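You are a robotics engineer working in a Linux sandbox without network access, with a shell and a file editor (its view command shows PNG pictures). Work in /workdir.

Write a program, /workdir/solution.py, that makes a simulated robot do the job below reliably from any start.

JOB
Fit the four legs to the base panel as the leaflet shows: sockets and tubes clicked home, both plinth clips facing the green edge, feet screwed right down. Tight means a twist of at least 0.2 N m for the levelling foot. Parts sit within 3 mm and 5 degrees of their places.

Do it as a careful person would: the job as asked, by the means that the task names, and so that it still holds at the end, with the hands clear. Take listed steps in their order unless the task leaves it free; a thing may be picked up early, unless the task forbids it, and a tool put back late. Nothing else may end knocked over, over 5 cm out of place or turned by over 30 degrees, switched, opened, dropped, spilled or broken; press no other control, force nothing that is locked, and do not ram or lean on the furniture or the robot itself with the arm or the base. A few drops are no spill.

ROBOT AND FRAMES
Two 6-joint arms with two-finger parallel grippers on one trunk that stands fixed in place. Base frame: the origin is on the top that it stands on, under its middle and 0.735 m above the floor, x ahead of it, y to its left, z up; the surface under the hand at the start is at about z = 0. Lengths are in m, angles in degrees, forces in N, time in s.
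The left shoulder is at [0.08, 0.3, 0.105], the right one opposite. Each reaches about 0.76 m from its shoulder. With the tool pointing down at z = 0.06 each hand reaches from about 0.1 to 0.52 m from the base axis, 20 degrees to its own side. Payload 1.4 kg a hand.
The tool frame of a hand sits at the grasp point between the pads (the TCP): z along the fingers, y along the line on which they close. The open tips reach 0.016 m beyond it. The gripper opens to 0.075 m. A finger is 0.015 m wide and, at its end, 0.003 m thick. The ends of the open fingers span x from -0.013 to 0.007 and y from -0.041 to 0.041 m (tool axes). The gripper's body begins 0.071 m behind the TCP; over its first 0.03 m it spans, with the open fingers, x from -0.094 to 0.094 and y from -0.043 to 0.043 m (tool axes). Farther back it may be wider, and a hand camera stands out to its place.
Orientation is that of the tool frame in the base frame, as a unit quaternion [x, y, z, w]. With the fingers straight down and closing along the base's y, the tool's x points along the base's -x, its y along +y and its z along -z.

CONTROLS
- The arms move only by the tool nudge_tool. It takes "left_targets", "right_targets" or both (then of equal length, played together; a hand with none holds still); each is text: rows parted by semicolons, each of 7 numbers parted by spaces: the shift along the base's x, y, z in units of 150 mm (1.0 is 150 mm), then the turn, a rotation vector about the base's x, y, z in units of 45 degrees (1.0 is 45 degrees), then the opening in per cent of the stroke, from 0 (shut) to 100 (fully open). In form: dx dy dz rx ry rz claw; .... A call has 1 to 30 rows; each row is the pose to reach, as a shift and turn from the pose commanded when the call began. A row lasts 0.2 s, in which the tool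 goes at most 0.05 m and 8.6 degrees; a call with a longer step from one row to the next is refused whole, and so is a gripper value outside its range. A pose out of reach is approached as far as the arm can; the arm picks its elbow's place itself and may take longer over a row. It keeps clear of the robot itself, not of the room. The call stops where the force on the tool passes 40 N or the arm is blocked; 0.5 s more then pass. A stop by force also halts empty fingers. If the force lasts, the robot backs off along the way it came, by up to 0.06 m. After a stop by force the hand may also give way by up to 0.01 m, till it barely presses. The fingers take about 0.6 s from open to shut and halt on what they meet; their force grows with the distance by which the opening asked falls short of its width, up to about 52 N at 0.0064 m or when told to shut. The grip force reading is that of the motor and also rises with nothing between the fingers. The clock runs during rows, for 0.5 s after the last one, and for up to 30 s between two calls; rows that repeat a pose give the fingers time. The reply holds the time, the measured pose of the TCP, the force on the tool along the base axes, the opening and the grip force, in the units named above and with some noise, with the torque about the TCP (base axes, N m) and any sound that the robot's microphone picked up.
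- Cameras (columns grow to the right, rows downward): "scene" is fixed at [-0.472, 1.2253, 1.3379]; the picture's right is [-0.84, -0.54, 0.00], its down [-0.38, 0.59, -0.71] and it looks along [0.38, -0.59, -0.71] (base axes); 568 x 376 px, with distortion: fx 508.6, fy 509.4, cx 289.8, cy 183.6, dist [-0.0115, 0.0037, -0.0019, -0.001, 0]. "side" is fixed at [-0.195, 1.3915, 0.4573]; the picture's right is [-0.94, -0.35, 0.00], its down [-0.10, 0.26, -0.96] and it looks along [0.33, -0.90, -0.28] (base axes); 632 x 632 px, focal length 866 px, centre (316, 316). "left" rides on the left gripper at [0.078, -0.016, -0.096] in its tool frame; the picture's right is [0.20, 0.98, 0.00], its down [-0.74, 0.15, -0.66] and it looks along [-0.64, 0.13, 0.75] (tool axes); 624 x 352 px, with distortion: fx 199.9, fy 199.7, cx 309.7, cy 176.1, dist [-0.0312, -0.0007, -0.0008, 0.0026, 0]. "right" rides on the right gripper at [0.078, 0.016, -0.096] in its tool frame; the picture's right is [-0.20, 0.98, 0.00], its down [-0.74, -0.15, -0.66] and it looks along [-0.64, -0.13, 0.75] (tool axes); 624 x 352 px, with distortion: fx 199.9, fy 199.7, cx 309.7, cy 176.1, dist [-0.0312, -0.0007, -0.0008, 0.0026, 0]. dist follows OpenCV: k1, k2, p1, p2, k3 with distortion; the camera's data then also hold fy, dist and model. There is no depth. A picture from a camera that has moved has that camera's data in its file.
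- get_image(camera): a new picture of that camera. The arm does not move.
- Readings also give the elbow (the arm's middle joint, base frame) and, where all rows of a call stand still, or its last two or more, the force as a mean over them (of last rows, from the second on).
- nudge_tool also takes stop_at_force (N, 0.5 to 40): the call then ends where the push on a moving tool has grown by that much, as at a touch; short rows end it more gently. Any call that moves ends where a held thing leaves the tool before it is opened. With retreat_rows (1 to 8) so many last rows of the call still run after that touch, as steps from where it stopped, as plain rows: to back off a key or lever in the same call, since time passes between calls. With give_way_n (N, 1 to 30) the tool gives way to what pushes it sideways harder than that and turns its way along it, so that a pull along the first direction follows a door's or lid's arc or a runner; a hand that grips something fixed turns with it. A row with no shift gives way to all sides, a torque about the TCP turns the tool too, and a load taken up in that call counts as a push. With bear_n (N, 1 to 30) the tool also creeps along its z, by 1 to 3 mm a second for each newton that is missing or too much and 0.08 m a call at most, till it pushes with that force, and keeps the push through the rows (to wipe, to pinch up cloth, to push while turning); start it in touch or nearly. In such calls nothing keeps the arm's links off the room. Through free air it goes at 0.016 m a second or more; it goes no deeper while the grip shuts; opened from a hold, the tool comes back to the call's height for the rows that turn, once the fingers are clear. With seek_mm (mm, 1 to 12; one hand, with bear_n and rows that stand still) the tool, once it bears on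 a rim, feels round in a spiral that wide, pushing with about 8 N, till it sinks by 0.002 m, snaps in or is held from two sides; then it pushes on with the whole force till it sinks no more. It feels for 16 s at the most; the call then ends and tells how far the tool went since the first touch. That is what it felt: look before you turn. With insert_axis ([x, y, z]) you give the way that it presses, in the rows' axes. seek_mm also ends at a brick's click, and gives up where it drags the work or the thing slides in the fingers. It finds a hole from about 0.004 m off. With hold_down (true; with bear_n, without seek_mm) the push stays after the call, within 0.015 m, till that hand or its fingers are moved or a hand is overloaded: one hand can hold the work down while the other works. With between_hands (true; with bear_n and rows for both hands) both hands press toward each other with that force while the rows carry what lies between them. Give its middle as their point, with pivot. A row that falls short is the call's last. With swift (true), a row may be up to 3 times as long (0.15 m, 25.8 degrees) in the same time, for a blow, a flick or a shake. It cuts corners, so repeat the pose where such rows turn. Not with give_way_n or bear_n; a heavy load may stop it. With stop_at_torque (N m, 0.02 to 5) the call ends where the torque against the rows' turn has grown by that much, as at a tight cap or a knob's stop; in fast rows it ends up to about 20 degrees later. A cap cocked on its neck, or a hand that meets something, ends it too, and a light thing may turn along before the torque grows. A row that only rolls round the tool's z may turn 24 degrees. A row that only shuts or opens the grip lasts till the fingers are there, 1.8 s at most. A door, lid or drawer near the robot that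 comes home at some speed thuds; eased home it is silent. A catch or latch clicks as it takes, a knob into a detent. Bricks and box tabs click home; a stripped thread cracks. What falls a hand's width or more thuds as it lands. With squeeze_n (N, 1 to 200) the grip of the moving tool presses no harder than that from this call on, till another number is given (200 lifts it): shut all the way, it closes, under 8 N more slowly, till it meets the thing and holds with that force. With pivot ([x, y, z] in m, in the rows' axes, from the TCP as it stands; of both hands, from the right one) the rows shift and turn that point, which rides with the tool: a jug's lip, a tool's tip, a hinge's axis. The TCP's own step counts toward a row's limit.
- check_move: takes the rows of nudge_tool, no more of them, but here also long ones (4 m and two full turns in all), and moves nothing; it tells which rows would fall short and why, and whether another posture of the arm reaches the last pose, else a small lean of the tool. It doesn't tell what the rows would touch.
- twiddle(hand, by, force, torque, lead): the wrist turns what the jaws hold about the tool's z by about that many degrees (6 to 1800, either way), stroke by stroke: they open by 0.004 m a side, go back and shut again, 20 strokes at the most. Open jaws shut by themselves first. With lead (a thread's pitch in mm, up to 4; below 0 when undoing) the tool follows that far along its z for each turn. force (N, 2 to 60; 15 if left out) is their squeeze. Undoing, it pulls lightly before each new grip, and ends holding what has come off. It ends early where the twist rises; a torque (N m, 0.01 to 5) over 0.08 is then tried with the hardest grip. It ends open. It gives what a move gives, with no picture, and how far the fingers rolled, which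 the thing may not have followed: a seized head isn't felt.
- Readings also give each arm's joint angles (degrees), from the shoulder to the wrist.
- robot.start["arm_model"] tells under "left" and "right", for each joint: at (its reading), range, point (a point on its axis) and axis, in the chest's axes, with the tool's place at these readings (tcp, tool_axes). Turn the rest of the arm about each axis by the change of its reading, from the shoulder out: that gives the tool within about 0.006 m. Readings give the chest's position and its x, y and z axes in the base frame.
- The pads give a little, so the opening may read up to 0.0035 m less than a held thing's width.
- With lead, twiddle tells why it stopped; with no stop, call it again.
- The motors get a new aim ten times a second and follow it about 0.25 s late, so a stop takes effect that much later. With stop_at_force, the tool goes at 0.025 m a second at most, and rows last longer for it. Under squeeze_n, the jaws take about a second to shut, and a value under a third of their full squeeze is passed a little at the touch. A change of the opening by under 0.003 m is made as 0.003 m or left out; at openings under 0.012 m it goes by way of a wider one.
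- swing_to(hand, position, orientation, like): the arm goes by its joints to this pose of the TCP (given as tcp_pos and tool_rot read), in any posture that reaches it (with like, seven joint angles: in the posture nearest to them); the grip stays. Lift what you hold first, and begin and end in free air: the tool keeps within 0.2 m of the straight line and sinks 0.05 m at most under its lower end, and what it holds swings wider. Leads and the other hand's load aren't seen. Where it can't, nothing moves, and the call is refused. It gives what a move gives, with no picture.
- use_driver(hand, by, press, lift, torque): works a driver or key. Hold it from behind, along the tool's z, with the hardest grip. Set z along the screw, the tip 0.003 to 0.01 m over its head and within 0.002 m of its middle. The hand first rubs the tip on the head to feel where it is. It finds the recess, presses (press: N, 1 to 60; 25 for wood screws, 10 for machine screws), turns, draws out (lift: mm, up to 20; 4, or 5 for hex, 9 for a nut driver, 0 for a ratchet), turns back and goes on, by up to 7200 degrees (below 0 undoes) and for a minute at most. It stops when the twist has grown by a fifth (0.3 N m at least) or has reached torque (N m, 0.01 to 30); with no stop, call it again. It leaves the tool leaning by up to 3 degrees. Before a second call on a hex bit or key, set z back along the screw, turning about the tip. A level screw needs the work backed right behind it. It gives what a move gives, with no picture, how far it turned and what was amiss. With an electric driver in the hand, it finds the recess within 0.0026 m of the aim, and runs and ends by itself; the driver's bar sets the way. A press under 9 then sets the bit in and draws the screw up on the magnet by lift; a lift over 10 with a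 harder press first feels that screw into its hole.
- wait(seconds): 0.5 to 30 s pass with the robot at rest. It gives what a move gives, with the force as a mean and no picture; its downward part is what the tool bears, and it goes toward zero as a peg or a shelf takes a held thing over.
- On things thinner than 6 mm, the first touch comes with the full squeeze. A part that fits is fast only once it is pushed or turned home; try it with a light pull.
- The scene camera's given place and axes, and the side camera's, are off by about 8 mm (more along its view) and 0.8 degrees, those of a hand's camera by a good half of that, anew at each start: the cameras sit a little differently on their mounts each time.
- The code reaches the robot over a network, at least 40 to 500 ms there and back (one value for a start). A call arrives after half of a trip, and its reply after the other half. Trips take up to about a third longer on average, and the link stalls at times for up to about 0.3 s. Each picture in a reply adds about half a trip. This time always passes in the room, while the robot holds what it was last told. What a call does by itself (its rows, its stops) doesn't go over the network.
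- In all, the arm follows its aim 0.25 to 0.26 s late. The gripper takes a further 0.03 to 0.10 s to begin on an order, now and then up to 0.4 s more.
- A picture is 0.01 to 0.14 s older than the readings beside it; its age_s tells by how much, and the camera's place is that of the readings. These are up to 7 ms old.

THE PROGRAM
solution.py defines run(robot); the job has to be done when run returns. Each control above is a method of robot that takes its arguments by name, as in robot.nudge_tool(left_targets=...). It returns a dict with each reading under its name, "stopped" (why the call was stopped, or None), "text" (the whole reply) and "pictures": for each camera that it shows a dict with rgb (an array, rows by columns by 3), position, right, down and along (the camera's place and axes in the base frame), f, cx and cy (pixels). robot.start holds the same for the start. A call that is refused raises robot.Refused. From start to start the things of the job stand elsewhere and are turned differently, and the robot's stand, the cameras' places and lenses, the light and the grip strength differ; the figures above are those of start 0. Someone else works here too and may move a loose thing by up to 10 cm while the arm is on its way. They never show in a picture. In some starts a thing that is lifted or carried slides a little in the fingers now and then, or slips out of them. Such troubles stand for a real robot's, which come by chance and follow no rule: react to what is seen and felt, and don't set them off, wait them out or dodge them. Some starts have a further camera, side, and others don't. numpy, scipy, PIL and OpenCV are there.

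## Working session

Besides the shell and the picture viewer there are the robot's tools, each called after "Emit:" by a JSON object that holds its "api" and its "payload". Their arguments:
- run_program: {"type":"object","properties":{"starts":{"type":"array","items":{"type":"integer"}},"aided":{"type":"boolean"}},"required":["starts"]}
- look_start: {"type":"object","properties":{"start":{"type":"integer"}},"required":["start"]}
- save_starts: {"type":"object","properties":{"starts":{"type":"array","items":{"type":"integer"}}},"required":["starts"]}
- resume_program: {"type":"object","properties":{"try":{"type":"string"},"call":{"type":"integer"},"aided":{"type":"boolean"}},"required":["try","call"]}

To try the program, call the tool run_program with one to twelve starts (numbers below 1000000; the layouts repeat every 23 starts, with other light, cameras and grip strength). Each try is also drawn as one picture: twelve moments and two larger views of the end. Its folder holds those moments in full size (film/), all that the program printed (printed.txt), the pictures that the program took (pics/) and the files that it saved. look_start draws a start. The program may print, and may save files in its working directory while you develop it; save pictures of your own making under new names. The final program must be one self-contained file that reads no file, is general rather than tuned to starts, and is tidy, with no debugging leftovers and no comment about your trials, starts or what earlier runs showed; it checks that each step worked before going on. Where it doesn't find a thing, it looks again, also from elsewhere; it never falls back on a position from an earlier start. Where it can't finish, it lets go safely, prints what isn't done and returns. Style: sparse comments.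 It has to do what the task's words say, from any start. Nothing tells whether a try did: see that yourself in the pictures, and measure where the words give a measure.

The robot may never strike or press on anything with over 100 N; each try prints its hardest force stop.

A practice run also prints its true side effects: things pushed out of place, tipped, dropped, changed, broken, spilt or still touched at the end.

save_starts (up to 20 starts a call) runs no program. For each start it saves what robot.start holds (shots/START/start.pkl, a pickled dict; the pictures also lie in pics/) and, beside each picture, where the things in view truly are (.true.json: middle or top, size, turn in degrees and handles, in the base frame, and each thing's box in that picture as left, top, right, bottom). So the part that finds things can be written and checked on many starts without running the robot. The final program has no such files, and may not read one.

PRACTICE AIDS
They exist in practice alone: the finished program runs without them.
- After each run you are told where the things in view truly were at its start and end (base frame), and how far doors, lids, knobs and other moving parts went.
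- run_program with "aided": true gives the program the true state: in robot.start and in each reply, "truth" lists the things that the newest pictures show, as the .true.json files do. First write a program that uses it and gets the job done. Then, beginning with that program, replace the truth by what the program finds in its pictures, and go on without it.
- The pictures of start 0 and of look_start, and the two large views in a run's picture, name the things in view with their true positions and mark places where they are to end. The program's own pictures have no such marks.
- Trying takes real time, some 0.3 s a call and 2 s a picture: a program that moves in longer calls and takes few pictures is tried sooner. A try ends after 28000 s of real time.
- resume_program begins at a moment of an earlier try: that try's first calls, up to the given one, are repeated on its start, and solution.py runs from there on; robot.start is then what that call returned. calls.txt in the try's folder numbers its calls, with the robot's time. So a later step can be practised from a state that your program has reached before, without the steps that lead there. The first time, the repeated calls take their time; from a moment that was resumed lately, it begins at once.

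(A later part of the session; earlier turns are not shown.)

```bash
cd /workdir/dev; cat job.py | head -n 520
```

```text
# The job

HALF = {'socket': 0.022, 'tube': 0.0535, 'clip': 0.009, 'foot': 0.021}
HOLES = {'socket': (2, 3, 0, 1), 'tube': (2, 3, 0, 1), 'clip': (0, 1), 'foot': (0, 1, 2, 3)}
CORNERS = 'front right', 'front left', 'back right', 'back left'
PITCH, BOTTOMED, TIGHT, PRESS = 0.003, 0.17, 0.29, 28
SHOULDER_HEIGHT = 0.046


class Seat:
    """Where one part of one leg belongs; the part first meets the leg when it is higher by entry."""
    LEVEL = {'socket': 0.010, 'tube': 0.058, 'clip': 0.041, 'foot': 0.104}
    ENTRY = {'socket': 0.012, 'tube': 0.0275, 'clip': 0.0795, 'foot': 0.0285}

    def __init__(self, panel, kind, hole):
        self.panel, self.kind, self.hole, self.below, self.part = panel, kind, hole, [], None
        self.done, self.unsure, self.presses = False, False, 0
        self.T = pose(rz(np.pi), Panel.holes[hole] + self.LEVEL[kind] * EZ)
        self.entry = self.ENTRY[kind]
        self.release = {'clip': 0.006, 'foot': 0.011}.get(kind, 0.0)
        self.push = {'socket': 0.8, 'tube': 0.2}.get(kind, 0.0)

    def __str__(self):
        return 'the %s %s' % (CORNERS[self.hole], self.kind)

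    @property
    def pose(self):
        return self.panel.T @ self.T

    def miss(self, part):
        """The part's lower end sideways, its height above its place, and its lean."""
        T = inv(self.pose) @ part.pose
        return np.r_[apply(T, -HALF[self.kind] * EZ)[:2], T[2, 3], T[:2, 2]]

    def entered(self, part):
        miss = self.miss(part)
        return np.linalg.norm(miss[:2]) < 0.004 and miss[2] < self.entry - 0.0045

    def guesses(self, anywhere):
        """The poses that the part can have on its leg, in the frame of its place."""
        if self.kind == 'clip':
            return np.vstack([pose(rz(np.arange(0, 360, 1.5) * DEG), z * EZ) for z in (0, SHOULDER_HEIGHT, 0.032)[:1 + 2 * anywhere]])
        return shift(np.arange(0, self.entry, 0.0005)[:, None] * EZ)

    def turned(self):
        T = inv(self.pose) @ self.part.pose
        return np.arctan2(T[1, 0], T[0, 0])


class Wrench:
    """A hand at a foot, with the turns that it can give it in one stroke."""

    def __init__(self, arm, seat, hold, start, length):
        self.arm, self.seat, self.hold, self.start, self.length = arm, seat, hold, start, length

    def tool(self, angles, sunk=0.0):
        height = np.maximum(self.seat.miss(self.seat.part)[2] - sunk, 0) + 0 * angles
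        return raised(self.seat.pose @ pose(rz(self.start - angles)), height[..., None]) @ self.hold

    def turn(self, angle, down, aside=0.0):
        """Turn the gripped foot clockwise, bearing on it with these forces; gives the twist at the end."""
        arm, point = self.arm, self.seat.part.pose[:3, 3]
        angles = np.linspace(0, angle, 2 + int(angle / (8 * DEG)))[1:]
        path = arm.readings_for(self.tool(angles, PITCH * angles / (2 * np.pi)))
        plain = np.array(arm.lead(path))
        force = aside * unit((point - arm_base(arm.hand)) * [1, 1, 0]) - down * EZ
        push = arm.pushing(path, point, force) - path
        share = next((k for k in np.linspace(1, 0.05, 20) if arm.allowed(plain + k * push, path, MOST_OVERREACH - 0.006).all()), 0)
        arm.play(arm.rows(plain + share * push, 0.9))
        resistance = arm.torque[2]
        note('stroke', angle / DEG, down * share, aside, twist(inv(self.tool(angle)) @ arm.pose) * MM, arm.force, arm.torque, arm.width)
        if down > 4:
            arm.play(arm.rows([path[-1]], 0.6))
        return resistance


class Job(Cell):
    def __init__(self, robot):
        super().__init__(robot)
        self.seats, self.seat, self.snags, self.attempt, self.rests, self.trouble = [], None, [], None, None, None

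    def snag_cost(self, part, arm, grasp):
        """Ways that went wrong before are the less welcome."""
        return sum(3.0 * (a is arm) + 5.0 * (a is arm and g is grasp) for p, a, g in self.snags if np.linalg.norm(p - part.pose[:3, 3]) < 0.02)

    def choose(self, seats):
        """The part, arm and grasp for the first seat, such that all of these seats are served best, and the cost of that grasp."""
        kind = seats[0].kind
        loose = [p for p in self.parts if p.kind == kind and p.parent is None]
        ways = [(arm, grasp) for arm in self.arms for grasp in GRASPS[kind]]
        picks = np.array([[pick_costs(self, arm, part, grasp).min() + self.snag_cost(part, arm, grasp) for arm, grasp in ways] for part in loose])
        places = np.array([[seat_costs(self, arm, loose[0], grasp, seat).min() for arm, grasp in ways] for seat in seats])
        one_armed = (places.reshape(len(seats), 1, 2, -1).min(3) + picks.reshape(len(loose), 2, -1).min(2)).min(2)
        costs = np.minimum((places[:, None] + picks).min(2), np.minimum(one_armed + REGRASP, 4 * REGRASP))
        costs[0] += NEVER * (picks.min(1) >= NEVER)
        j = linear_sum_assignment(costs)[1][0]
        note('choose', costs)
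        part, total, self.rests = loose[j], picks[j] + places[0], None
        if total.min() > REGRASP:
            *self.rests, to_go = detours(self, part, ways, places[0])
            total = picks[j] + to_go
        return part, *ways[total.argmin()], picks[j, total.argmin()] if total.min() < NEVER else NEVER

    def confirm(self, arm, part):
        """See that a loose part is still where it was."""
        part.loosen(part.unrest())
        if not self.observe(arm, [part])[part].sound:
            self.drop(part)
            raise Halted('the %s has moved' % part.kind)

    def shove(self, part, most):
        """Push a part that is hard to grip a little way over the table; tells whether there was a way to that costs no more than most."""
        options = [o for o in pushes(self, part, self.rng) if o[0] < most]
        if options:
            cost, arm, start, end = min(options, key=lambda o: o[0])
            note('shove', cost, arm.hand, start[:3, 3], end[:3, 3])
            before = part.pose[:3, 3]
            self.park(arm.other)
            self.travel(arm, arm.readings_for(backed(start, 0.055)), 0.0)
            self.confirm(arm, part)
            offset = shift(part.pose[:3, 3] - before)
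            self.drop(part)
            arm.low = True
            arm.slide(offset @ start)
            arm.align(np.eye(4), offset @ start, np.r_[[0.002] * 3, [4 * DEG] * 3], tries=4)
            arm.slide(offset @ end, 0.15)
            self.withdraw(arm)
        return bool(options)

    def reach(self, arm, part, grasp, turn):
        """Bring the open fingers round the part."""
        def tool():
            return part.pose @ turn @ grasp.T

        note('reach', arm.hand, part.kind, part.pose[:3, 3], 'tilt', grasp.tilt)
        self.attempt = part.pose[:3, 3], arm, grasp
        self.park(arm.other)
        self.travel(arm, arm.readings_for(backed(tool(), 0.055)), grasp.opening)
        tolerance = np.r_[0.0015, 0.002, 0.0012, [3 * DEG] * 3]
        if part.parent is None:
            self.confirm(arm, part)
        else:
            self.observe(arm, [part])
        arm.low = True
        arm.slide(backed(tool(), 0.003))
        arm.align(np.eye(4), tool(), tolerance)
        self.observe(arm, [part])
        arm.align(np.eye(4), tool(), 1.3 * tolerance)

    def clasp(self, arm, part, grasp, turn):
        arm.grip(0.0, 200)
        arm.wait()
        note('gripped', arm.width, twist(inv(part.pose @ turn @ grasp.T) @ arm.pose) * MM)
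        if abs(arm.width + 0.001 - grasp.width) > 0.005:
            if part.parent is None:
                self.drop(part)
            raise Halted('the fingers missed the %s' % part.kind)
        part.T = part.T @ turn
        part.attach(arm)
        arm.held, arm.grasp, arm.held_width = part, grasp, arm.width
        part.loosen(np.r_[0.0007, 0.006, 0.0007, 5 * DEG, DEG, 5 * DEG])
        axis = part.T[:3, 2]
        part.bind(np.array([np.r_[EY, 0, 0, 0], np.r_[0, 0, 0, np.cross(axis, EY)]]),
                  np.array([inv(grasp.T)[1, 3] - part.T[1, 3], -axis[1]]), [0.0002, 0.4 * DEG])

    def fetch(self, seats):
        kind = seats[0].kind
        if self.missing(kind):
            self.search(kind)
        if not any(p.kind == kind and p.parent is None for p in self.parts):
            raise Halted('no %s was found' % kind)
        part, arm, grasp, cost = self.choose(seats)
        if cost > 40 and self.shove(part, cost - REGRASP):
            return
        if cost >= NEVER:
            raise Halted('no %s can be reached' % kind)
        turn = TURNS[pick_costs(self, arm, part, grasp).argmin()]
        self.reach(arm, part, grasp, turn)
        self.clasp(arm, part, grasp, turn)
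        arm.lift(raised(arm.pose, 0.03))
        arm.low, arm.tries = False, 0
        self.check_hold(arm)

    def check_hold(self, arm):
        """See how the part sits in the fingers; it may have slid."""
        part = arm.held
        part.loosen(np.r_[0.0003, 0, 0.0003, 0, 0.3 * DEG, 0])
        fit = self.observe(arm, [part])[part]
        if arm.lost_hold():
            raise Halted('the %s slipped out' % part.kind)
        if not fit.sound:
            fit = self.rematch(arm.shot, part, np.r_[0.004, 0, 0.004, 0, 10 * DEG, 0], max(0.72, fit.quality + 0.15))
        note('in hand', arm.width, twist(part.T @ arm.grasp.T) * MM, fit.sound)

    def withdraw(self, arm, upward=False):
        arm.lift(raised(arm.pose, 0.09) if upward else backed(arm.pose, 0.055))
        arm.low = False

    def let_go(self, arm, parent):
        part, arm.held = arm.held, None
        part.attach(parent)
        part.loosen(spread(0.001, 0.001, 1, 1))
        arm.ease()
        arm.grip(arm.grasp.opening)
        self.withdraw(arm, parent and part.kind == 'clip')

    def put_down(self, arm):
        """Lay the held part where it can be taken up again in a better way."""
        part = arm.held
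        poses, rest = self.rests or (resting_places(self, part), 0)
        costs = stances(self, arm, part.kind, poses, inv(part.T), arm.grasp.opening, [part]) + np.reshape(rest, (-1, 1))
        if costs.min(initial=NEVER) >= NEVER:
            self.rests = None
            raise Halted('there is no room to put the %s down' % part.kind)
        i, k = np.unravel_index(costs.argmin(), costs.shape)
        note('put down', costs.min(), poses[i][:3, 3], poses[i][:3, 2])
        goal = poses[i] @ TURNS[k]
        self.travel(arm, arm.readings_for(raised(goal, 0.03) @ inv(part.T)))
        self.check_hold(arm)
        arm.low = True
        arm.slide(raised(goal, 0.008) @ inv(part.T))
        arm.align(part.T, goal, np.r_[0.005, 0.005, 0.003, 2 * DEG, 2 * DEG, 6 * DEG], hover=0.006)
        arm.sink(part.pose[:3, 3], part.pose[2, 3] - goal[2, 3] + 0.001)
        self.let_go(arm, None)
        part.T = pose(goal[:3, :3], np.r_[part.T[:2, 3], goal[2, 3]])
        self.belief.reset(part.slot, part.unrest())
        self.observe(arm, [part])

    def engage(self, arm, seat, turn, height, slack):
        """Line the held part up over what it meets at this height above its place, and lower it a little way in."""
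        part, tip = arm.held, shift(-HALF[seat.kind] * EZ)
        tolerance = np.r_[slack, slack, 0.003, 1.5 * DEG, 1.5 * DEG, (2 if part.kind == 'clip' else 6) * DEG]
        for offset in (0, 0, EX, -EX, EY, -EY):
            goal = seat.pose @ turn @ shift(0.0015 * offset * np.ones(3))
            arm.slide(raised(goal, height + 0.009) @ inv(part.T), 0.3)
            for _ in range(3):
                self.check_hold(arm)
                if arm.align(part.T @ tip, raised(goal, height) @ tip, tolerance, hover=0.006) == 0:
                    break
            note('hover', seat.miss(part) * MM[:5])
            arm.sink(part.pose[:3, 3], seat.miss(part)[2] - height + 0.003)
            note('sunk', seat.miss(part) * MM[:5], arm.force)
            if np.linalg.norm((inv(goal) @ part.pose @ tip)[:2, 3]) < 0.001 + 2 * slack:
                arm.bear(arm.readings_for(raised(goal, height - 0.012) @ inv(part.T)), part.pose[:3, 3], 6 * (part.kind == 'socket'))
                note('tried', seat.miss(part) * MM[:5], arm.force)
                if seat.miss(part)[2] < height - 0.0045:
                    return
        raise Halted('the %s does not go in' % part.kind)

    def press_home(self, arm, seat, turn):
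        """Push harder and harder till the part snaps in."""
        part = arm.held
        q = arm.readings_for(seat.pose @ turn @ inv(part.T))
        for force in (3, 12, 17, 22, 27, 32, 36):
            given = arm.bear(q, seat.pose[:3, 3], force)
            note('push', given, seat.miss(part) * MM[:5], arm.force, arm.width)
            if 'snap' in arm.heard or given < force:
                break
        arm.bear(q, seat.pose[:3, 3], 0, 0.3)
        seat.presses += 1

    def thread_clip(self, arm, seat):
        """Lead the clip over the tube's shoulder and down to the socket."""
        part = arm.held
        if seat.miss(part)[2] > SHOULDER_HEIGHT:
            self.engage(arm, seat, np.eye(4), SHOULDER_HEIGHT, 0.0007)
        for height in (0.02, 0.005):
            arm.slide(raised(seat.pose, height) @ inv(part.T), 0.15)
            self.check_hold(arm)
            note('clip', seat.miss(part) * MM[:5], seat.turned() / DEG, arm.force)
        arm.align(part.T, raised(seat.pose, 0.003), np.r_[0.0015, 0.0015, 0.003, 2 * DEG, 2 * DEG, 1.5 * DEG], tries=4)

    def settle(self, arm, seat, turn, length=0.0):
        """Bring the held part, which is on its leg, as far as this grip can, and let go of it."""
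        part = arm.held
        if part.kind == 'clip':
            self.thread_clip(arm, seat)
        elif part.kind == 'foot':
            arm.bear(arm.readings_for(raised(seat.pose @ turn, seat.release) @ inv(part.T)), part.pose[:3, 3], 1)
            self.check_hold(arm)
            if length:
                Wrench(arm, seat, inv(part.T), twist(turn)[5], length).turn(length, 2)
        else:
            self.press_home(arm, seat, turn)
        self.leave(arm, seat)

    def deliver(self, arm, seat):
        part = arm.held
        costs = seat_costs(self, arm, part, arm.grasp, seat, inv(part.T))
        note('deliver', seat.hole, costs.min())
        arm.tries += 1
        if arm.tries > 2 or costs.min() > (3 * REGRASP if self.rests is None else self.rests[1].min()):
            return self.put_down(arm)
        start, length = sweep(costs) if part.kind == 'foot' and costs.min() < 20 else (costs.argmin() * 10 * DEG, 0)
        turn = pose(rz(start))
        self.travel(arm, arm.readings_for(raised(seat.pose @ turn, seat.entry + 0.025) @ inv(part.T)))
        self.check_hold(arm)
        arm.low = True
        self.engage(arm, seat, turn, seat.entry, 0.001 if part.kind == 'clip' else 0.0006)
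        seat.part, part.below = part, seat.below
        self.settle(arm, seat, turn, length)

    def leave(self, arm, seat):
        self.panel.loosen(spread(0.0004, 0, 0, 0.1))
        self.let_go(arm, self.panel)
        self.review(seat, arm)

    def locate(self, seat, anywhere=True):
        """Look from up to three sides for where the part is on its leg; tells whether it was plainly seen."""
        part, guesses, scores = seat.part, seat.guesses(anywhere), 0
        others, part.T = [p for p in self.parts if p is not part], seat.T
        for arm in self.inspect(part, 3):
            self.observe(arm, without=part)
            scores = scores + np.array([evidence(arm.shot, inv(arm.camera), part.shape, seat.pose @ guess, others) for guess in guesses])
            part.T = seat.T @ guesses[scores.argmax()]
            resting = part.kind == 'clip' and seat.miss(part)[2] < 0.001
            self.belief.reset(part.slot, spread(0.0006, 0.0003, 0.5, 2) if resting else spread(0.0025, 0.003, 3, 2))
            if part.kind == 'clip':
                seen = scores.max() > np.median(scores) + 15 and self.match(arm.shot, [part])[part].sound
            else:
                seen = self.match(arm.shot, [part], 0.75)[part].sound
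            note('plate', seat.hole, seen, scores.max(), np.median(scores), seat.turned() / DEG, seat.miss(part) * MM[:5])
            note('truth', None, part)
            if seen:
                return True
        return False

    def review(self, seat, arm=None):
        """See where the part on the leg has got to, first with the hand that has just left it."""
        part = seat.part
        snapped, height = any('snap' in a.heard for a in self.arms), max(seat.miss(part)[2], 0)
        if snapped or part.kind == 'clip' and height < 0.012:
            height = 0.0
        part.T = raised(seat.T @ pose(rz(seat.turned())), height)
        self.belief.reset(part.slot, spread(0.0004, 0.0003, 0.5, 1) if snapped else spread(0.0008, 0.002, 1.2, 1.5))
        seen = arm and self.observe(arm, [part])[part].sound or snapped or self.locate(seat)
        note('left', seen, seat.miss(part) * MM[:5], seat.turned() / DEG)
        note('truth', arm, part)
        seat.unsure = False
        if not seen:
            seat.part = None
            self.drop(part)
        elif part.kind == 'clip':
            seat.done = seat.miss(part)[2] < 0.002
        elif part.kind != 'foot':
            seat.done = snapped or seat.miss(part)[2] < 0.001 and seat.presses > 1

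    def take_up(self, seat):
        """Take a part that stands on its leg in the best grasp for the rest of the work."""
        part = seat.part
        if part.kind != 'clip':
            part.T = raised(seat.T, seat.miss(part)[2])
        options = [(pick_costs(self, arm, part, grasp, push=2.0 * (seat.push > 0))[0] + self.snag_cost(part, arm, grasp), arm, grasp)
                   for arm in self.arms for grasp in GRASPS[part.kind] if not grasp.by_wall]
        costs, arm, grasp = min(options, key=lambda o: o[0].min())
        if costs.min() >= NEVER:
            raise Halted('%s cannot be reached' % seat)
        turn = TURNS[costs.argmin()]
        self.reach(arm, part, grasp, turn)
        self.clasp(arm, part, grasp, turn)
        self.snags.append(self.attempt)
        self.settle(arm, seat, turn)

    def wrench_for(self, seat, firm=False):
        """Bring a hand to the foot in the way that gives the longest strokes or, if firm, the hardest pressure."""
        part, options = seat.part, []
        for arm in self.arms:
            for grasp in (g for g in GRASPS['foot'] if -30 <= g.tilt <= 50):
                costs = stances(self, arm, 'foot', [seat.pose], grasp.T, grasp.opening, [part, *seat.below], seat.miss(part)[2], 0.0)[0]
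                Q = np.nan_to_num(arm.readings_for(seat.pose @ TURNS @ grasp.T))
                for force in range(PRESS, 10, -2) if firm else (0,):
                    start, length = sweep(costs + NEVER * ~arm.can_press(Q, seat.pose[:3, 3], force), 7 if firm else 17)
                    if length > 25 * DEG:
                        options.append((length / DEG + 15 * force - 0.25 * abs(grasp.tilt) - 3 * self.snag_cost(part, arm, grasp), arm, grasp, start, length))
        if not options:
            raise Halted('there is no room to turn %s' % seat)
        _, arm, grasp, start, length = max(options, key=lambda o: o[0])
        note('screw', arm.hand, grasp.tilt, start / DEG, length / DEG, firm)
        part.T = pose(seat.T[:3, :3], part.T[:3, 3])
        self.reach(arm, part, grasp, pose(rz(start)))
        return Wrench(arm, seat, grasp.T, start, length)

    def wind(self, wrench, angle, down=2, aside=0):
        """One stroke on the foot; gives the twist that it met."""
        arm, seat, part = wrench.arm, wrench.seat, wrench.seat.part
        arm.grip(0.0, 200 if down > 4 else 30)
        if abs(arm.width - 0.0565) > 0.004:
            raise Halted('the fingers missed %s' % seat)
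        resistance = wrench.turn(angle, down, aside)
        arm.grip(STROKE)
        part.T = raised(part.T, -np.clip(seat.miss(part)[2], 0, PITCH * angle / (2 * np.pi)))
        part.loosen(spread(0.0005, 0.001, 0.3, 0))
        for other in seat.below:
            other.loosen(spread(0.0002, 0, 0.2, 0))
        return resistance

    def rewind(self, wrench, angle):
        """Swing the open hand back for the next stroke, and see how low the foot is."""
        arm, part = wrench.arm, wrench.seat.part
        arm.follow(arm.readings_for(wrench.tool(np.linspace(angle, 0, 2 + int(angle / (8 * DEG)))[1:])))
        self.observe(arm, [part])
        note('foot', wrench.seat.miss(part) * MM[:5])
        note('truth', arm, part)
        arm.align(np.eye(4), wrench.tool(0.0), np.r_[0.0025, 0.0025, 0.002, 2.5 * DEG, 2.5 * DEG, 3 * DEG], tries=4)

    def run_down(self, seat):
        """Turn the foot lightly till it is nearly down."""
        wrench, heights = self.wrench_for(seat), [seat.miss(seat.part)[2]]
        per_turn = int(np.ceil(2 * np.pi / wrench.length))
        while heights[-1] > 0.0012 and (len(heights) <= per_turn or heights[-1] < heights[-1 - per_turn] - PITCH / 3):
            self.wind(wrench, wrench.length)
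            self.rewind(wrench, wrench.length)
            heights.append(seat.miss(seat.part)[2])
        self.withdraw(wrench.arm)

    def tighten(self, seat):
        """Turn the foot while pressing the leg on the panel, so that the leg only spins under more than the twist wanted."""
        wrench, twists = self.wrench_for(seat, True), [0.0]
        while True:
            spins = sum(t > BOTTOMED for t in twists)
            twists.append(self.wind(wrench, wrench.length, PRESS, np.clip(3 * (spins - 1), 0, 6)))
            if spins and np.mean(twists[-2:]) > TIGHT:
                break
            if spins > 4 or len(twists) * wrench.length > 600 * DEG:
                raise Halted('%s turns but does not get tight' % seat)
            self.rewind(wrench, wrench.length)
        note('tight', seat.hole, np.array(twists))
        self.withdraw(wrench.arm)

    def screw(self, seat):
        if seat.miss(seat.part)[2] > 0.002:
            self.run_down(seat)
        self.tighten(seat)
        if seat.miss(seat.part)[2] > 0.0035:
            raise Halted('%s jams before it is down' % seat)
        seat.done = True

    def face_clip(self, seat):
        """Tightening spins the leg and its clip; spin them on, the tightening way, till the plate faces the green edge again."""
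        foot = next(s for s in self.seats if s.kind == 'foot' and s.hole == seat.hole)
        for _ in range(8):
            seen = self.locate(seat, False)
            seat.done = seen and abs(seat.turned()) < 2.5 * DEG
            if seat.done:
                return
            left = seat.turned() % (2 * np.pi) if seen else np.pi
            left += DEG if left < 40 * DEG else -8 * DEG
            wrench = self.wrench_for(foot)
            strokes = int(np.ceil(left / wrench.length))
            for k in range(strokes):
                if k:
                    self.rewind(wrench, left / strokes)
                self.wind(wrench, left / strokes)
            self.withdraw(wrench.arm)
        raise Halted('%s does not face the green edge' % seat)

    def recover(self):
        """Get the hands into free air after a step that went wrong."""
        seat = self.seat
        for arm in self.arms:
            arm.wait()
            arm.resync()
            part = arm.held
            if arm.lost_hold() and np.linalg.norm(seat.miss(part)[:2]) < 0.015 or part and arm.low and seat.entered(part):
                seat.part, part.below = part, seat.below
            if part and part is seat.part:
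                self.leave(arm, seat)
            elif arm.lost_hold():
                self.drop(part)
                arm.held = None
            if arm.low:
                arm.low = False
                if arm.held:
                    arm.lift(raised(arm.pose, 0.03))
                else:
                    arm.ease()
                    arm.grip(max(arm.opening, min(arm.width + 0.016, STROKE)))
                    self.withdraw(arm)

    def persist(self, step, done, most):
        """Repeat a step till it is done, recovering from whatever goes wrong."""
        for _ in range(most):
            try:
                self.recover() if self.trouble else step()
                self.trouble = None
            except Halted as why:
                note('TROUBLE', why)
                self.snags += [self.attempt] if self.attempt else []
                self.trouble, self.attempt = why, None
                if self.seat:
                    self.seat.unsure = True
            if done() and not self.trouble:
                return
        raise Halted(self.trouble or 'gave up on %s' % self.seat)

    def advance(self):
        seat, holder = self.seat, next((arm for arm in self.arms if arm.held), None)
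        if holder:
            self.deliver(holder, seat)
        elif seat.part is None:
            self.fetch([s for s in self.seats if s.kind == seat.kind and not s.done])
        elif seat.unsure:
            self.review(seat)
        elif seat.kind == 'foot':
            self.screw(seat)
        else:
            self.take_up(seat)

    def check_clip(self, seat):
        self.seat, seat.done = seat, False
        self.persist(lambda: self.face_clip(seat), lambda: seat.done, 6)

    def work(self):
        if not self.seats:
            self.persist(self.survey, lambda: self.floor == 0, 6)
            self.seats = [Seat(self.panel, kind, hole) for kind, holes in HOLES.items() for hole in holes]
        clips = [s for s in self.seats if s.kind == 'clip']
        for seat in self.seats:
```

```bash
cd /workdir/dev; tail -n 36 job.py; cat cell.py plan.py
```

```text
        clips = [s for s in self.seats if s.kind == 'clip']
        for seat in self.seats:
            if not seat.done:
                note('checkpoint', self)
                for arm in self.arms:
                    arm.heard = ''
                self.seat, seat.below = seat, [s.part for s in self.seats if s.hole == seat.hole and s.done]
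                self.persist(self.advance, lambda: seat.done, 30)
                if seat.kind == 'foot' and seat.hole < len(clips):
                    self.check_clip(clips[seat.hole])
        note('checkpoint', self)
        for seat in clips:
            self.check_clip(seat)

    def wind_up(self):
        """Leave the hands empty and clear."""
        def step():
            for arm in self.arms:
                if arm.held:
                    self.put_down(arm)
            for arm in self.arms:
                self.park(arm)

        self.rests = None
        self.persist(step, lambda: all(parked(arm) and not arm.held for arm in self.arms), 8)


def run(robot):
    job = Job(robot)
    for stage in (job.work, job.wind_up):
        try:
            stage()
        except Halted as why:
            print('Stopped:', why)
    undone = [str(seat) for seat in job.seats if not seat.done] if job.seats else ['the whole job']
    print('Not done: ' + ', '.join(undone) if undone else 'All four legs are fitted.')


# Looking round

FIRST_VIEWS = np.array([[25, -10, 100, 75, 40, -90], [0, 0, 85, 75, 40, -90], [-30, -5, 95, 75, 40, -90], [-35, -20, 100, 70, 0, 0]]) * DEG
COUNT = {'socket': 4, 'tube': 4, 'clip': 2, 'foot': 4}


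def sight(shot, C, cells):
    """How well a camera at each of the poses C sees each spot of the table."""
    Q = apply(inv(C), np.c_[cells, np.full(len(cells), 0.02)])
    d2 = (Q ** 2).sum(-1)
    return shot.sees(Q.reshape(-1, 3), 15).reshape(d2.shape) * (C[..., 2, 3, None] ** 2 / d2) ** 3 / d2


class Cell(Room):
    def __init__(self, robot):
        self.belief, self.rng, self.last_seen = Belief(), np.random.default_rng(0), {}
        super().__init__([Arm(robot, hand, self.belief) for hand in SIGN])

    def travel(self, arm, goal, opening=None):
        if not np.isfinite(goal).all():
            raise Halted('the %s arm cannot reach there' % arm.hand)
        arm.resync()
        if opening is not None and abs(opening - arm.opening) > 0.002:
            arm.grip(opening)
        path = self.route(arm, goal, self.rng) or self.route(arm, goal, self.rng, room=0.006)
        note('travel', arm.hand, goal / DEG, path and len(path))
        if path is None:
            raise Halted('the %s arm found no clear way' % arm.hand)
        arm.follow(path, 0.9)

    def park(self, arm):
        if not parked(arm):
            self.travel(arm, mirrored(arm, PARKED))

    def match(self, shot, things, least=0.0):
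        """Learn from where the picture shows these things; gives their fits."""
        arm, fits = shot.arm, {}
        now = arm.q, arm.lean
        if shot.joints[0] is not arm.q:
            arm.moved(*shot.joints)
        for thing in things:
            if np.linalg.norm(thing.pose[:3, 3] - arm.camera[:3, 3]) < 0.6:
                fit = fits[thing] = Fit(shot, arm, thing, [o for o in self.parts if o is not thing], self.rng)
                fit.sound &= fit.quality > least
                if fit.sound:
                    self.belief.learn(fit.A, fit.H, fit.g)
        note('fits', shot, fits)
        if now[0] is not arm.q:
            arm.moved(*now)
        return fits

    def rematch(self, shot, thing, sigma, least):
        """Look for a thing that may have been jolted by sigma; nothing changes unless it fits better than least."""
        before = self.belief.P.copy()
        thing.loosen(sigma)
        fit = self.match(shot, [thing], least)[thing]
        if not fit.sound:
            self.belief.P = before
        return fit

    def views(self, shots):
        out = []
        for shot in shots:
            now = shot.arm.q, shot.arm.lean
            shot.arm.moved(*shot.joints)
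            out.append((shot, shot.arm.camera))
            shot.arm.moved(*now)
        return out

    def calibrate(self, arm, shots):
        """Find the panel in the pictures and tie the arm's geometry to it."""
        guesses = [(*panel_guess(shot, C), shot, C) for shot, C in self.views(shots)]
        now = arm.q, arm.lean
        for score, T, shot, C in sorted(guesses, key=lambda g: -g[0]):
            if score > 1.2:
                if self.panel is None:
                    self.panel = Thing('panel', T)
                    self.belief.join(self.panel, spread(0.05, 0.0002, 0.02, 8))
                arm.moved(*shot.joints)
                H, back = np.diag(spread(0.012, 0.015, 6, 4) ** -2.0), inv(self.panel.T)
                self.belief.learn(adjoint(back) @ (self.panel.jacobian() - arm.jacobian(camera=True)), H, H @ twist(back @ arm.camera @ inv(C) @ T))
                arm.moved(*now)
                if any(fit.sound for fit in self.match(shot, [self.panel]).values()):
                    return sum(fit.sound for other in shots if other is not shot for fit in self.match(other, [self.panel]).values()) > 0
        return False

    def scan(self, arm, cells, shots, most, need):
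        """Take more pictures until these spots of the table are well seen."""
        Q = mirrored(arm, self.rng.uniform([-70, -25, 45, 45, -45, -110], [115, 55, 125, 84, 45, 110], (9000, 6)) * DEG)
        T = arm.frames(Q)[0]
        C = T @ arm.mount
        keep = np.flatnonzero((C[:, 2, 2] < -0.8) & (C[:, 2, 3] < 0.36) & (T[:, 2, 3] > 0.15))[:900]
        gains = sight(arm.shot, C[keep], cells)
        seen = sum(sight(shot, camera, cells) for shot, camera in self.views(shots)) + np.zeros(len(cells))
        for _ in range(most):
            gain = (np.sqrt(np.minimum(seen + gains, need)) - np.sqrt(np.minimum(seen, need))).mean(1) / np.sqrt(need)
            if gain.max() < 0.03:
                break
            for i in np.argsort(0.02 * np.abs(Q[keep] - arm.q).max(1) - gain / gain.max() * 0.2)[:60]:
                if self.clearance(arm, Q[keep[i]][None], arm.opening)[0] > 0.03 and self.route(arm, Q[keep[i]], self.rng):
                    self.travel(arm, Q[keep[i]])
                    shots.append(arm.look())
                    self.match(shots[-1], [self.panel])
                    seen += gains[i]
                    break

    def add(self, kind, T):
        part = Thing(kind, T)
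        self.belief.join(part, part.unrest())
        self.parts.append(part)
        return part

    def drop(self, part):
        """Forget a part that is not where it was thought to be."""
        self.last_seen[part.kind] = part.pose[:2, 3]
        self.parts.remove(part)
        self.belief.members.remove(part)

    def missing(self, kind):
        return COUNT[kind] - sum(p.kind == kind for p in self.parts)

    def over_panel(self):
        return np.abs(self.on_panel(GRID)).max(0) < 0.14

    def take_stock(self, views, area, fallen=()):
        """Check the loose parts in this area against the views, and add those that are new."""
        for part in [p for p in self.parts if p.parent is None and area[cell_of(p.T[:2, 3])]]:
            score = judge(best_views(views, part.T[:3, 3]), part.kind, part.T, [p for p in self.parts if p is not part], spread(0.002, 0, 0, 3), self.rng)[0]
            if 0 != score < 0.45:
                note('gone', part.kind, part.T[:3, 3], score)
                self.drop(part)
        for part in self.parts:
            area = area & (np.linalg.norm(GRID[:, :, None] - beads(part.kind, part.pose)[0][:, :2], axis=3).min(2) > 0.028)
        new = []
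        for score, kind, T in detect(views, area, PANEL_TOP * self.over_panel(), self.parts, fallen, self.rng):
            note('found', kind, score, T[:3, 3], T[:3, 2])
            if self.missing(kind) and all(clearance(kind, T, p.kind, p.pose) > -0.012 for p in self.parts):
                new.append(self.add(kind, T))
        return new

    def search(self, kind):
        """Look for a missing part, first near where one was last seen, then all over the table."""
        centre = self.last_seen.get(kind)
        for radius in (0.14, 0.3, 1.0) if centre is not None else (1.0, 1.0):
            distance = np.linalg.norm(GRID - (self.panel.T[:2, 3] if centre is None else centre), axis=2)
            area, shots = (self.table() | self.over_panel()) & (distance < radius), []
            nearest = np.linalg.norm(GRID - arm_base('left')[:2], axis=2) < np.linalg.norm(GRID - arm_base('right')[:2], axis=2) + 0.05
            for arm, share in zip(self.arms, (area & nearest, area & ~nearest)):
                if share.sum() > 0.2 * area.sum():
                    self.park(arm.other)
                    self.scan(arm, GRID[::8, ::8][share[::8, ::8]], shots, 3 + int(4 * radius), 14.0)
            new = self.take_stock(self.views(shots), area, [kind])
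            for shot in shots:
                self.match(shot, new)
            if not self.missing(kind):
                return

    def survey(self):
        shots = []
        for arm in self.arms:
            T = fk(arm.hand, arm.q)
            arm.swing(ik(arm.hand, raised(T, max(0.14 - T[2, 3], 0))))
        for arm in self.arms:
            own = []
            for q in [*FIRST_VIEWS, *(FIRST_VIEWS[::-1] + np.array([-12, 0, 0, 0, 0, 10]) * DEG)]:
                self.travel(arm, mirrored(arm, q), 0.0)
                own.append(arm.look())
                if len(own) % len(FIRST_VIEWS) == 0 and self.calibrate(arm, own):
                    break
            else:
                raise Halted('the panel was not found')
            shots += own
            v = -SIGN[arm.hand] * self.on_panel(GRID)[1]
            self.scan(arm, GRID[::8, ::8][(self.table() & (v > 0) & (v < 0.52))[::8, ::8]], shots, 6, 9.0)
            self.park(arm)
        views = self.views(shots)
        self.litter = litter(views, self.over_panel())
        self.take_stock(views, self.table())
        for arm in self.arms:
            self.belief.reset(arm.slot, 0.5 * arm.doubt)
        self.belief.reset(self.panel.slot, spread(0.002, 0.0002, 0.02, 0.5))
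        for shot in shots:
            self.match(shot, [self.panel] + self.parts)
        self.floor = 0.0

    def observe(self, arm, first=(), without=None):
        """Take a picture and bring all that it shows up to date."""
        shot = arm.look()
        rest = sorted((p for p in self.parts if p not in first and p is not without), key=lambda p: np.linalg.norm(p.pose[:3, 3] - arm.camera[:3, 3]))
        fits = self.match(shot, [self.panel, *rest[:8], *first])
        fit = fits.get(self.panel)
        if fit and fit.count > 60 and fit.quality < 0.4 and self.rematch(shot, self.panel, spread(0.004, 0.002, 1, 2), 0.7).sound:
            fits = self.match(shot, first)
        return fits

    def viewpoints(self, arm, part, taken):
        """Joints from which the camera has the part in plain sight from the front, with their costs."""
        azimuth, tilt, gap, u, v = self.rng.uniform([-120, -25, 0.14, 0.15, 0.12], [120, 50, 0.28, 0.85, 0.6], (4000, 5)).T
        R, rays = tool_rot(azimuth * DEG, tilt * DEG), unit(arm.shot.rays(np.c_[u * arm.shot.w, v * arm.shot.h]))
        toward = -np.einsum('nij,nj->ni', R @ arm.mount[:3, :3], rays)
        Q = arm.readings_for(pose(R, part.pose[:3, 3] + gap[:, None] * toward - R @ arm.mount[:3, 3]))
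        bearing = unit(toward[:, :2])
        cost = 0.1 * np.abs(Q - arm.q).max(1) + 4 * gap + 0.5 * bearing[:, 0] + 0.6 * np.abs(toward[:, 2] - 0.6) + sum(2 * np.maximum(bearing @ b - 0.6, 0) for b in taken)
        whole = arm.shot.sees(((gap[:, None] * rays)[:, None] + 0.04 * ring(8)).reshape(-1, 3)).reshape(-1, 8).all(1)
        keep = np.flatnonzero((margin(Q) > 6 * DEG) & (toward[:, 2] > 0.3) & (toward[:, 2] < 0.85) & whole)
        keep = keep[np.argsort(cost[keep])[:150]]
        keep = keep[self.clearance(arm, Q[keep], STROKE, resting=True) > 0.02] if len(keep) else keep
        return [(cost[i], arm, Q[i], bearing[i]) for i in keep]

    def inspect(self, part, count):
        """Bring a hand's camera to up to count viewpoints of a part on the panel, one after another; yields that arm."""
        taken = []
        for _ in range(count):
            for _, arm, q, bearing in sorted((v for arm in self.arms for v in self.viewpoints(arm, part, taken)), key=lambda v: v[0]):
                back = inv(arm.frames(q)[0] @ arm.mount)
                if len(outline(arm.shot, part.shape, back @ part.pose, [(o.shape, back @ o.pose) for o in self.parts if o is not part]).Q) > 25:
                    self.park(arm.other)
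                    self.travel(arm, q)
                    taken.append(bearing)
                    yield arm
                    break


# Choosing grasps

class Grasp:
    """The tool's pose in a part's frame, and the part's width between the pads."""

    def __init__(self, width, height, tilt, turn=0, back=0.0, ahead=0.0, aside=0.0, gape=0.02, cost=0.0):
        self.T = shift(ahead * EX) @ pose(rz(turn * DEG)) @ pose(tool_rot(0, tilt * DEG), [-back, aside, height])
        self.width, self.opening, self.cost, self.tilt = width, min(width + gape, STROKE), cost, tilt
        self.by_wall = aside != 0


GRASPS = {'socket': [Grasp(0.043, 0.015, t, cost=(t < 0 or t > 45) * 2.0) for t in (-60, -45, -30, -15, 0, 10, 20, 30, 45, 60)] +
                    [Grasp(0.043, 0.012, t, cost=3) for t in (-90, 90)] + [Grasp(0.058, -0.008, t) for t in (-150, -135, -110, 110, 135, 150)],
          'tube': [Grasp(0.031, 0.038, t) for t in (0, 15, 30, 45)] +
                  [Grasp(w, h, t, back=np.sign(t) * 0.005, gape=0.016, cost=c + extra) for w, h, extra in ((0.034, 0.002, 0), (0.031, 0.036, 2))
                   for t, c in ((60, 0), (70, 1), (90, 2), (-45, 0), (-55, 1), (-70, 2), (-90, 2), (-125, 2), (115, 2))],
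          'clip': [Grasp(0.042, 0.012, t, turn + off, gape=0.016, cost=abs(off) / 10 + (t / 30) ** 4) for turn in (0, 180) for off in (0, -22, 22) for t in (-20, 0, 15, 30, 45)] +
                  [Grasp(0.056, 0.012, t, turn, ahead=0.007, cost=(t / 30) ** 4) for turn in (90, -90) for t in (-20, 0, 15, 30, 45)] +
                  [Grasp(0.0075, 0.013, t, side * turn, back=0.0065, aside=side * 0.0172, gape=0.017, cost=3) for side in (-1, 1) for turn in range(-10, 191, 25) for t in (10, 30)],
          'foot': [Grasp(0.0574, 0.017, t, cost=(t < 0) * 2.0) for t in (-30, -15, 0, 10, 20, 30, 40, 50)] +
                  [Grasp(0.0574, 0.02, t, back=np.sign(t) * 0.005, cost=4) for t in (-80, -50, 57, 80)] + [Grasp(0.041, -0.016, t) for t in (-135, -126, 126, 135)]}
RESTS = {'socket': lying(27.5, 0.022, 4), 'tube': lying(0, 0.0535) + lying(90, 0.017, 8), 'clip': lying(0, 0.009, 12), 'foot': lying(0, 0.021)}
SIDE_RESTS = {'socket': lying(105.3, 0.0265, 8), 'foot': lying(88, 0.0287, 8)}
TURNS = pose(rz(np.arange(0, 360, 10) * DEG))
NEVER, REGRASP = 1000.0, 12.0


def raised(T, by):
    return shift(by * EZ) @ T


def backed(T, by):
    """The tool pose drawn back, half upward and half along the fingers."""
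    return shift(by * unit(EZ - T[..., :3, 2])) @ T


def stances(room, arm, kind, poses, hold, opening, skip, low=0.0, high=0.03, push=0.0):
    """The cost of having the tool at hold in the frame of a part, for each of its poses and each turn about its axis."""
    tool = np.array(poses)[:, None] @ TURNS[:1 if kind == 'clip' else None] @ hold
    cost = np.full(tool.shape[:2], NEVER)
    ok = (np.abs(tool[..., 2, 1]) < 0.55) & (tool[..., 2, 2] < -0.25)
    Q = arm.readings_for(np.array([raised(tool[ok], low), raised(tool[ok], high), backed(raised(tool[ok], low), 0.055)]))
    spare = margin(Q).min(0)
    Q, spare, ok[ok] = Q[:, spare > 0], spare[spare > 0], spare > 0
    if ok.any():
        gap = room.clearance(arm, Q.reshape(-1, 6), opening, skip=skip, resting=True).reshape(3, -1).min(0)
        T, at, axes = chain(arm.hand, Q[0])
        levers = np.cross(axes, T[:, None, :3, 3] - at)[:, 3:, 2]
        cramped = (np.maximum(0.016 - gap, 0) / 0.005) ** 2 + (np.maximum(14 * DEG - spare, 0) / (6 * DEG)) ** 2 + 20 * ((gap < 0.002) | (spare < 3 * DEG))
        awkward = ((levers / 0.06) ** 2).sum(1) * (0.05 + push) + 0.2 * Q[0, :, 5] ** 2 + (T[:, 2, 1] / 0.25) ** 2
        for force in (18, 24, 30) if push else ():
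            awkward += 4 * push * ~arm.can_press(Q[0], (tool[ok] @ inv(hold))[:, :3, 3], force)
        cost[ok] = np.where(gap < -0.002, NEVER, cramped + awkward)
    return cost


def pick_costs(room, arm, part, grasp, poses=None, push=0.0):
    return grasp.cost + stances(room, arm, part.kind, [part.pose] if poses is None else poses, grasp.T, grasp.opening, [part, *part.below], push=push)


def seat_costs(room, arm, part, grasp, seat, hold=None, low=None):
    return NEVER * grasp.by_wall + stances(room, arm, part.kind, [seat.pose], grasp.T if hold is None else hold, grasp.opening, [part, *seat.below],
                                           seat.release if low is None else low, seat.entry + 0.025, seat.push)[0]


def sweep(costs, most=17):
    """The longest run of usable turns: the angle at its anticlockwise end, and its length."""
    ok = np.tile(costs < 20, 2)
    runs = [min(np.argmin(np.r_[ok[k + len(costs):k:-1], False]), most + 1) for k in range(len(costs))]
    k = int(np.argmax([n - 0.01 * np.roll(costs, -k - 1)[::-1][:n].sum() for k, n in enumerate(runs)]))
    return k * 10 * DEG, (runs[k] - 1) * 10 * DEG


def resting_places(room, part):
    """Poses in which the part could be put down for a fresh grip: mid-panel, and on bare table before each arm."""
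    cells = GRID[::8, ::8]
    others = np.vstack([beads(p.kind, p.pose)[0][:, :2] for p in room.parts if p is not part] + [np.ones(2)])
    free = np.minimum(np.linalg.norm(cells[..., None, :] - others, axis=3).min(2) - 0.03, room.litter[::8, ::8] + 0.02)
    spots = [room.panel.T[:3, 3]] if np.linalg.norm(others - room.panel.T[:2, 3], axis=1).min() > 0.1 else []
    for arm in room.arms:
        reach = np.linalg.norm(cells - arm_base(arm.hand)[:2], axis=2)
        score = np.where(room.table(0.07)[::8, ::8], np.minimum(free, 0.1) - 0.2 * np.abs(reach - 0.33), 0)
        for _ in range(2):
            at = np.unravel_index(score.argmax(), score.shape)
            if free[at] > (0.065 if part.kind == 'tube' else 0.045) and score[at] > 0:
                spots.append(np.r_[cells[at], 0])
            score[np.linalg.norm(cells - cells[at], axis=2) < 0.12] = 0
    rests = RESTS[part.kind] + SIDE_RESTS.get(part.kind, []) * int(part.pose[2, 2] < 0.5)
    return np.array([shift(p) @ rest for p in spots for rest in rests]).reshape(-1, 4, 4)


def detours(room, part, ways, direct):
    """Resting places with the cost still to come from each, and that cost for each way of holding the part."""
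    poses = resting_places(room, part)
    there = np.array([pick_costs(room, arm, part, grasp, poses).min(1) for arm, grasp in ways])
    to_go, rest = direct, None
    for _ in range(3):
        rest = (there + to_go[:, None]).min(0, initial=NEVER) + REGRASP
        to_go = np.minimum(direct, (there + rest).min(1, initial=NEVER))
    return poses, rest, to_go


def pushes(room, part, rng, way=0.045, count=100000):
    """Ways to push a part with the shut fingers to where it is easier to grip: (cost, arm, tool at the start, tool at the end)."""
    headings, points = ring(12), apply(part.pose, part_balls(part.kind)[:, :3])
    moved, bottom, top = shift(way * headings) @ part.pose, points[:, 2].min(), points[:, 2].max()
    after = np.min([pick_costs(room, arm, part, grasp, moved).min(1) for arm in room.arms for grasp in GRASPS[part.kind]], 0)
    for i, T in enumerate(moved):
        centres, radius = beads(part.kind, T)
        after[i] += REGRASP * any(clearance(part.kind, T, p.kind, p.pose) < 0.005 for p in room.parts if p is not part)
        after[i] += REGRASP * (bottom < PANEL_TOP / 2) * np.maximum(1 - room.litter[cell_of(centres[:, :2])].min() / radius, 0) * 2
    k = rng.integers(len(headings), size=count)
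    azimuth, tilt, roll, level = rng.uniform([-np.pi, 0, -np.pi, bottom + 0.005], [np.pi, 55 * DEG, np.pi, bottom + 0.55 * (top - bottom)], (count, 4)).T
    R, behind = tool_rot(azimuth, tilt) @ rz(roll), ((part.pose[:3, 3] - points) @ headings.T).max(0)[k, None] + 0.014
    start = pose(R, part.pose[:3, 3] * [1, 1, 0] + level[:, None] * EZ - behind * headings[k] - 0.016 * R[..., 2])
    end = shift((way + 0.014) * headings[k]) @ start
    options = []
    for arm in room.arms:
        Q = arm.readings_for(np.array([start, backed(start, 0.055), end, backed(end, 0.055)]))
        keep = np.flatnonzero((margin(Q).min(0) > 5 * DEG) & (after[k] < after.min() + 2 * REGRASP) & (after[k] < NEVER))[:2500]
        gap = np.ones(len(keep))
        for rows, skip in zip(Q, ([], [], [part], [part])):
            if len(keep):
                gap = np.minimum(gap, room.clearance(arm, rows[keep], 0.0, skip=skip, resting=True))
                keep, gap = keep[gap > 0.002], gap[gap > 0.002]
        options += [(after[k[i]] + (max(0.016 - g, 0) / 0.004) ** 2, arm, start[i], end[i]) for i, g in zip(keep, gap)]
    return options
```

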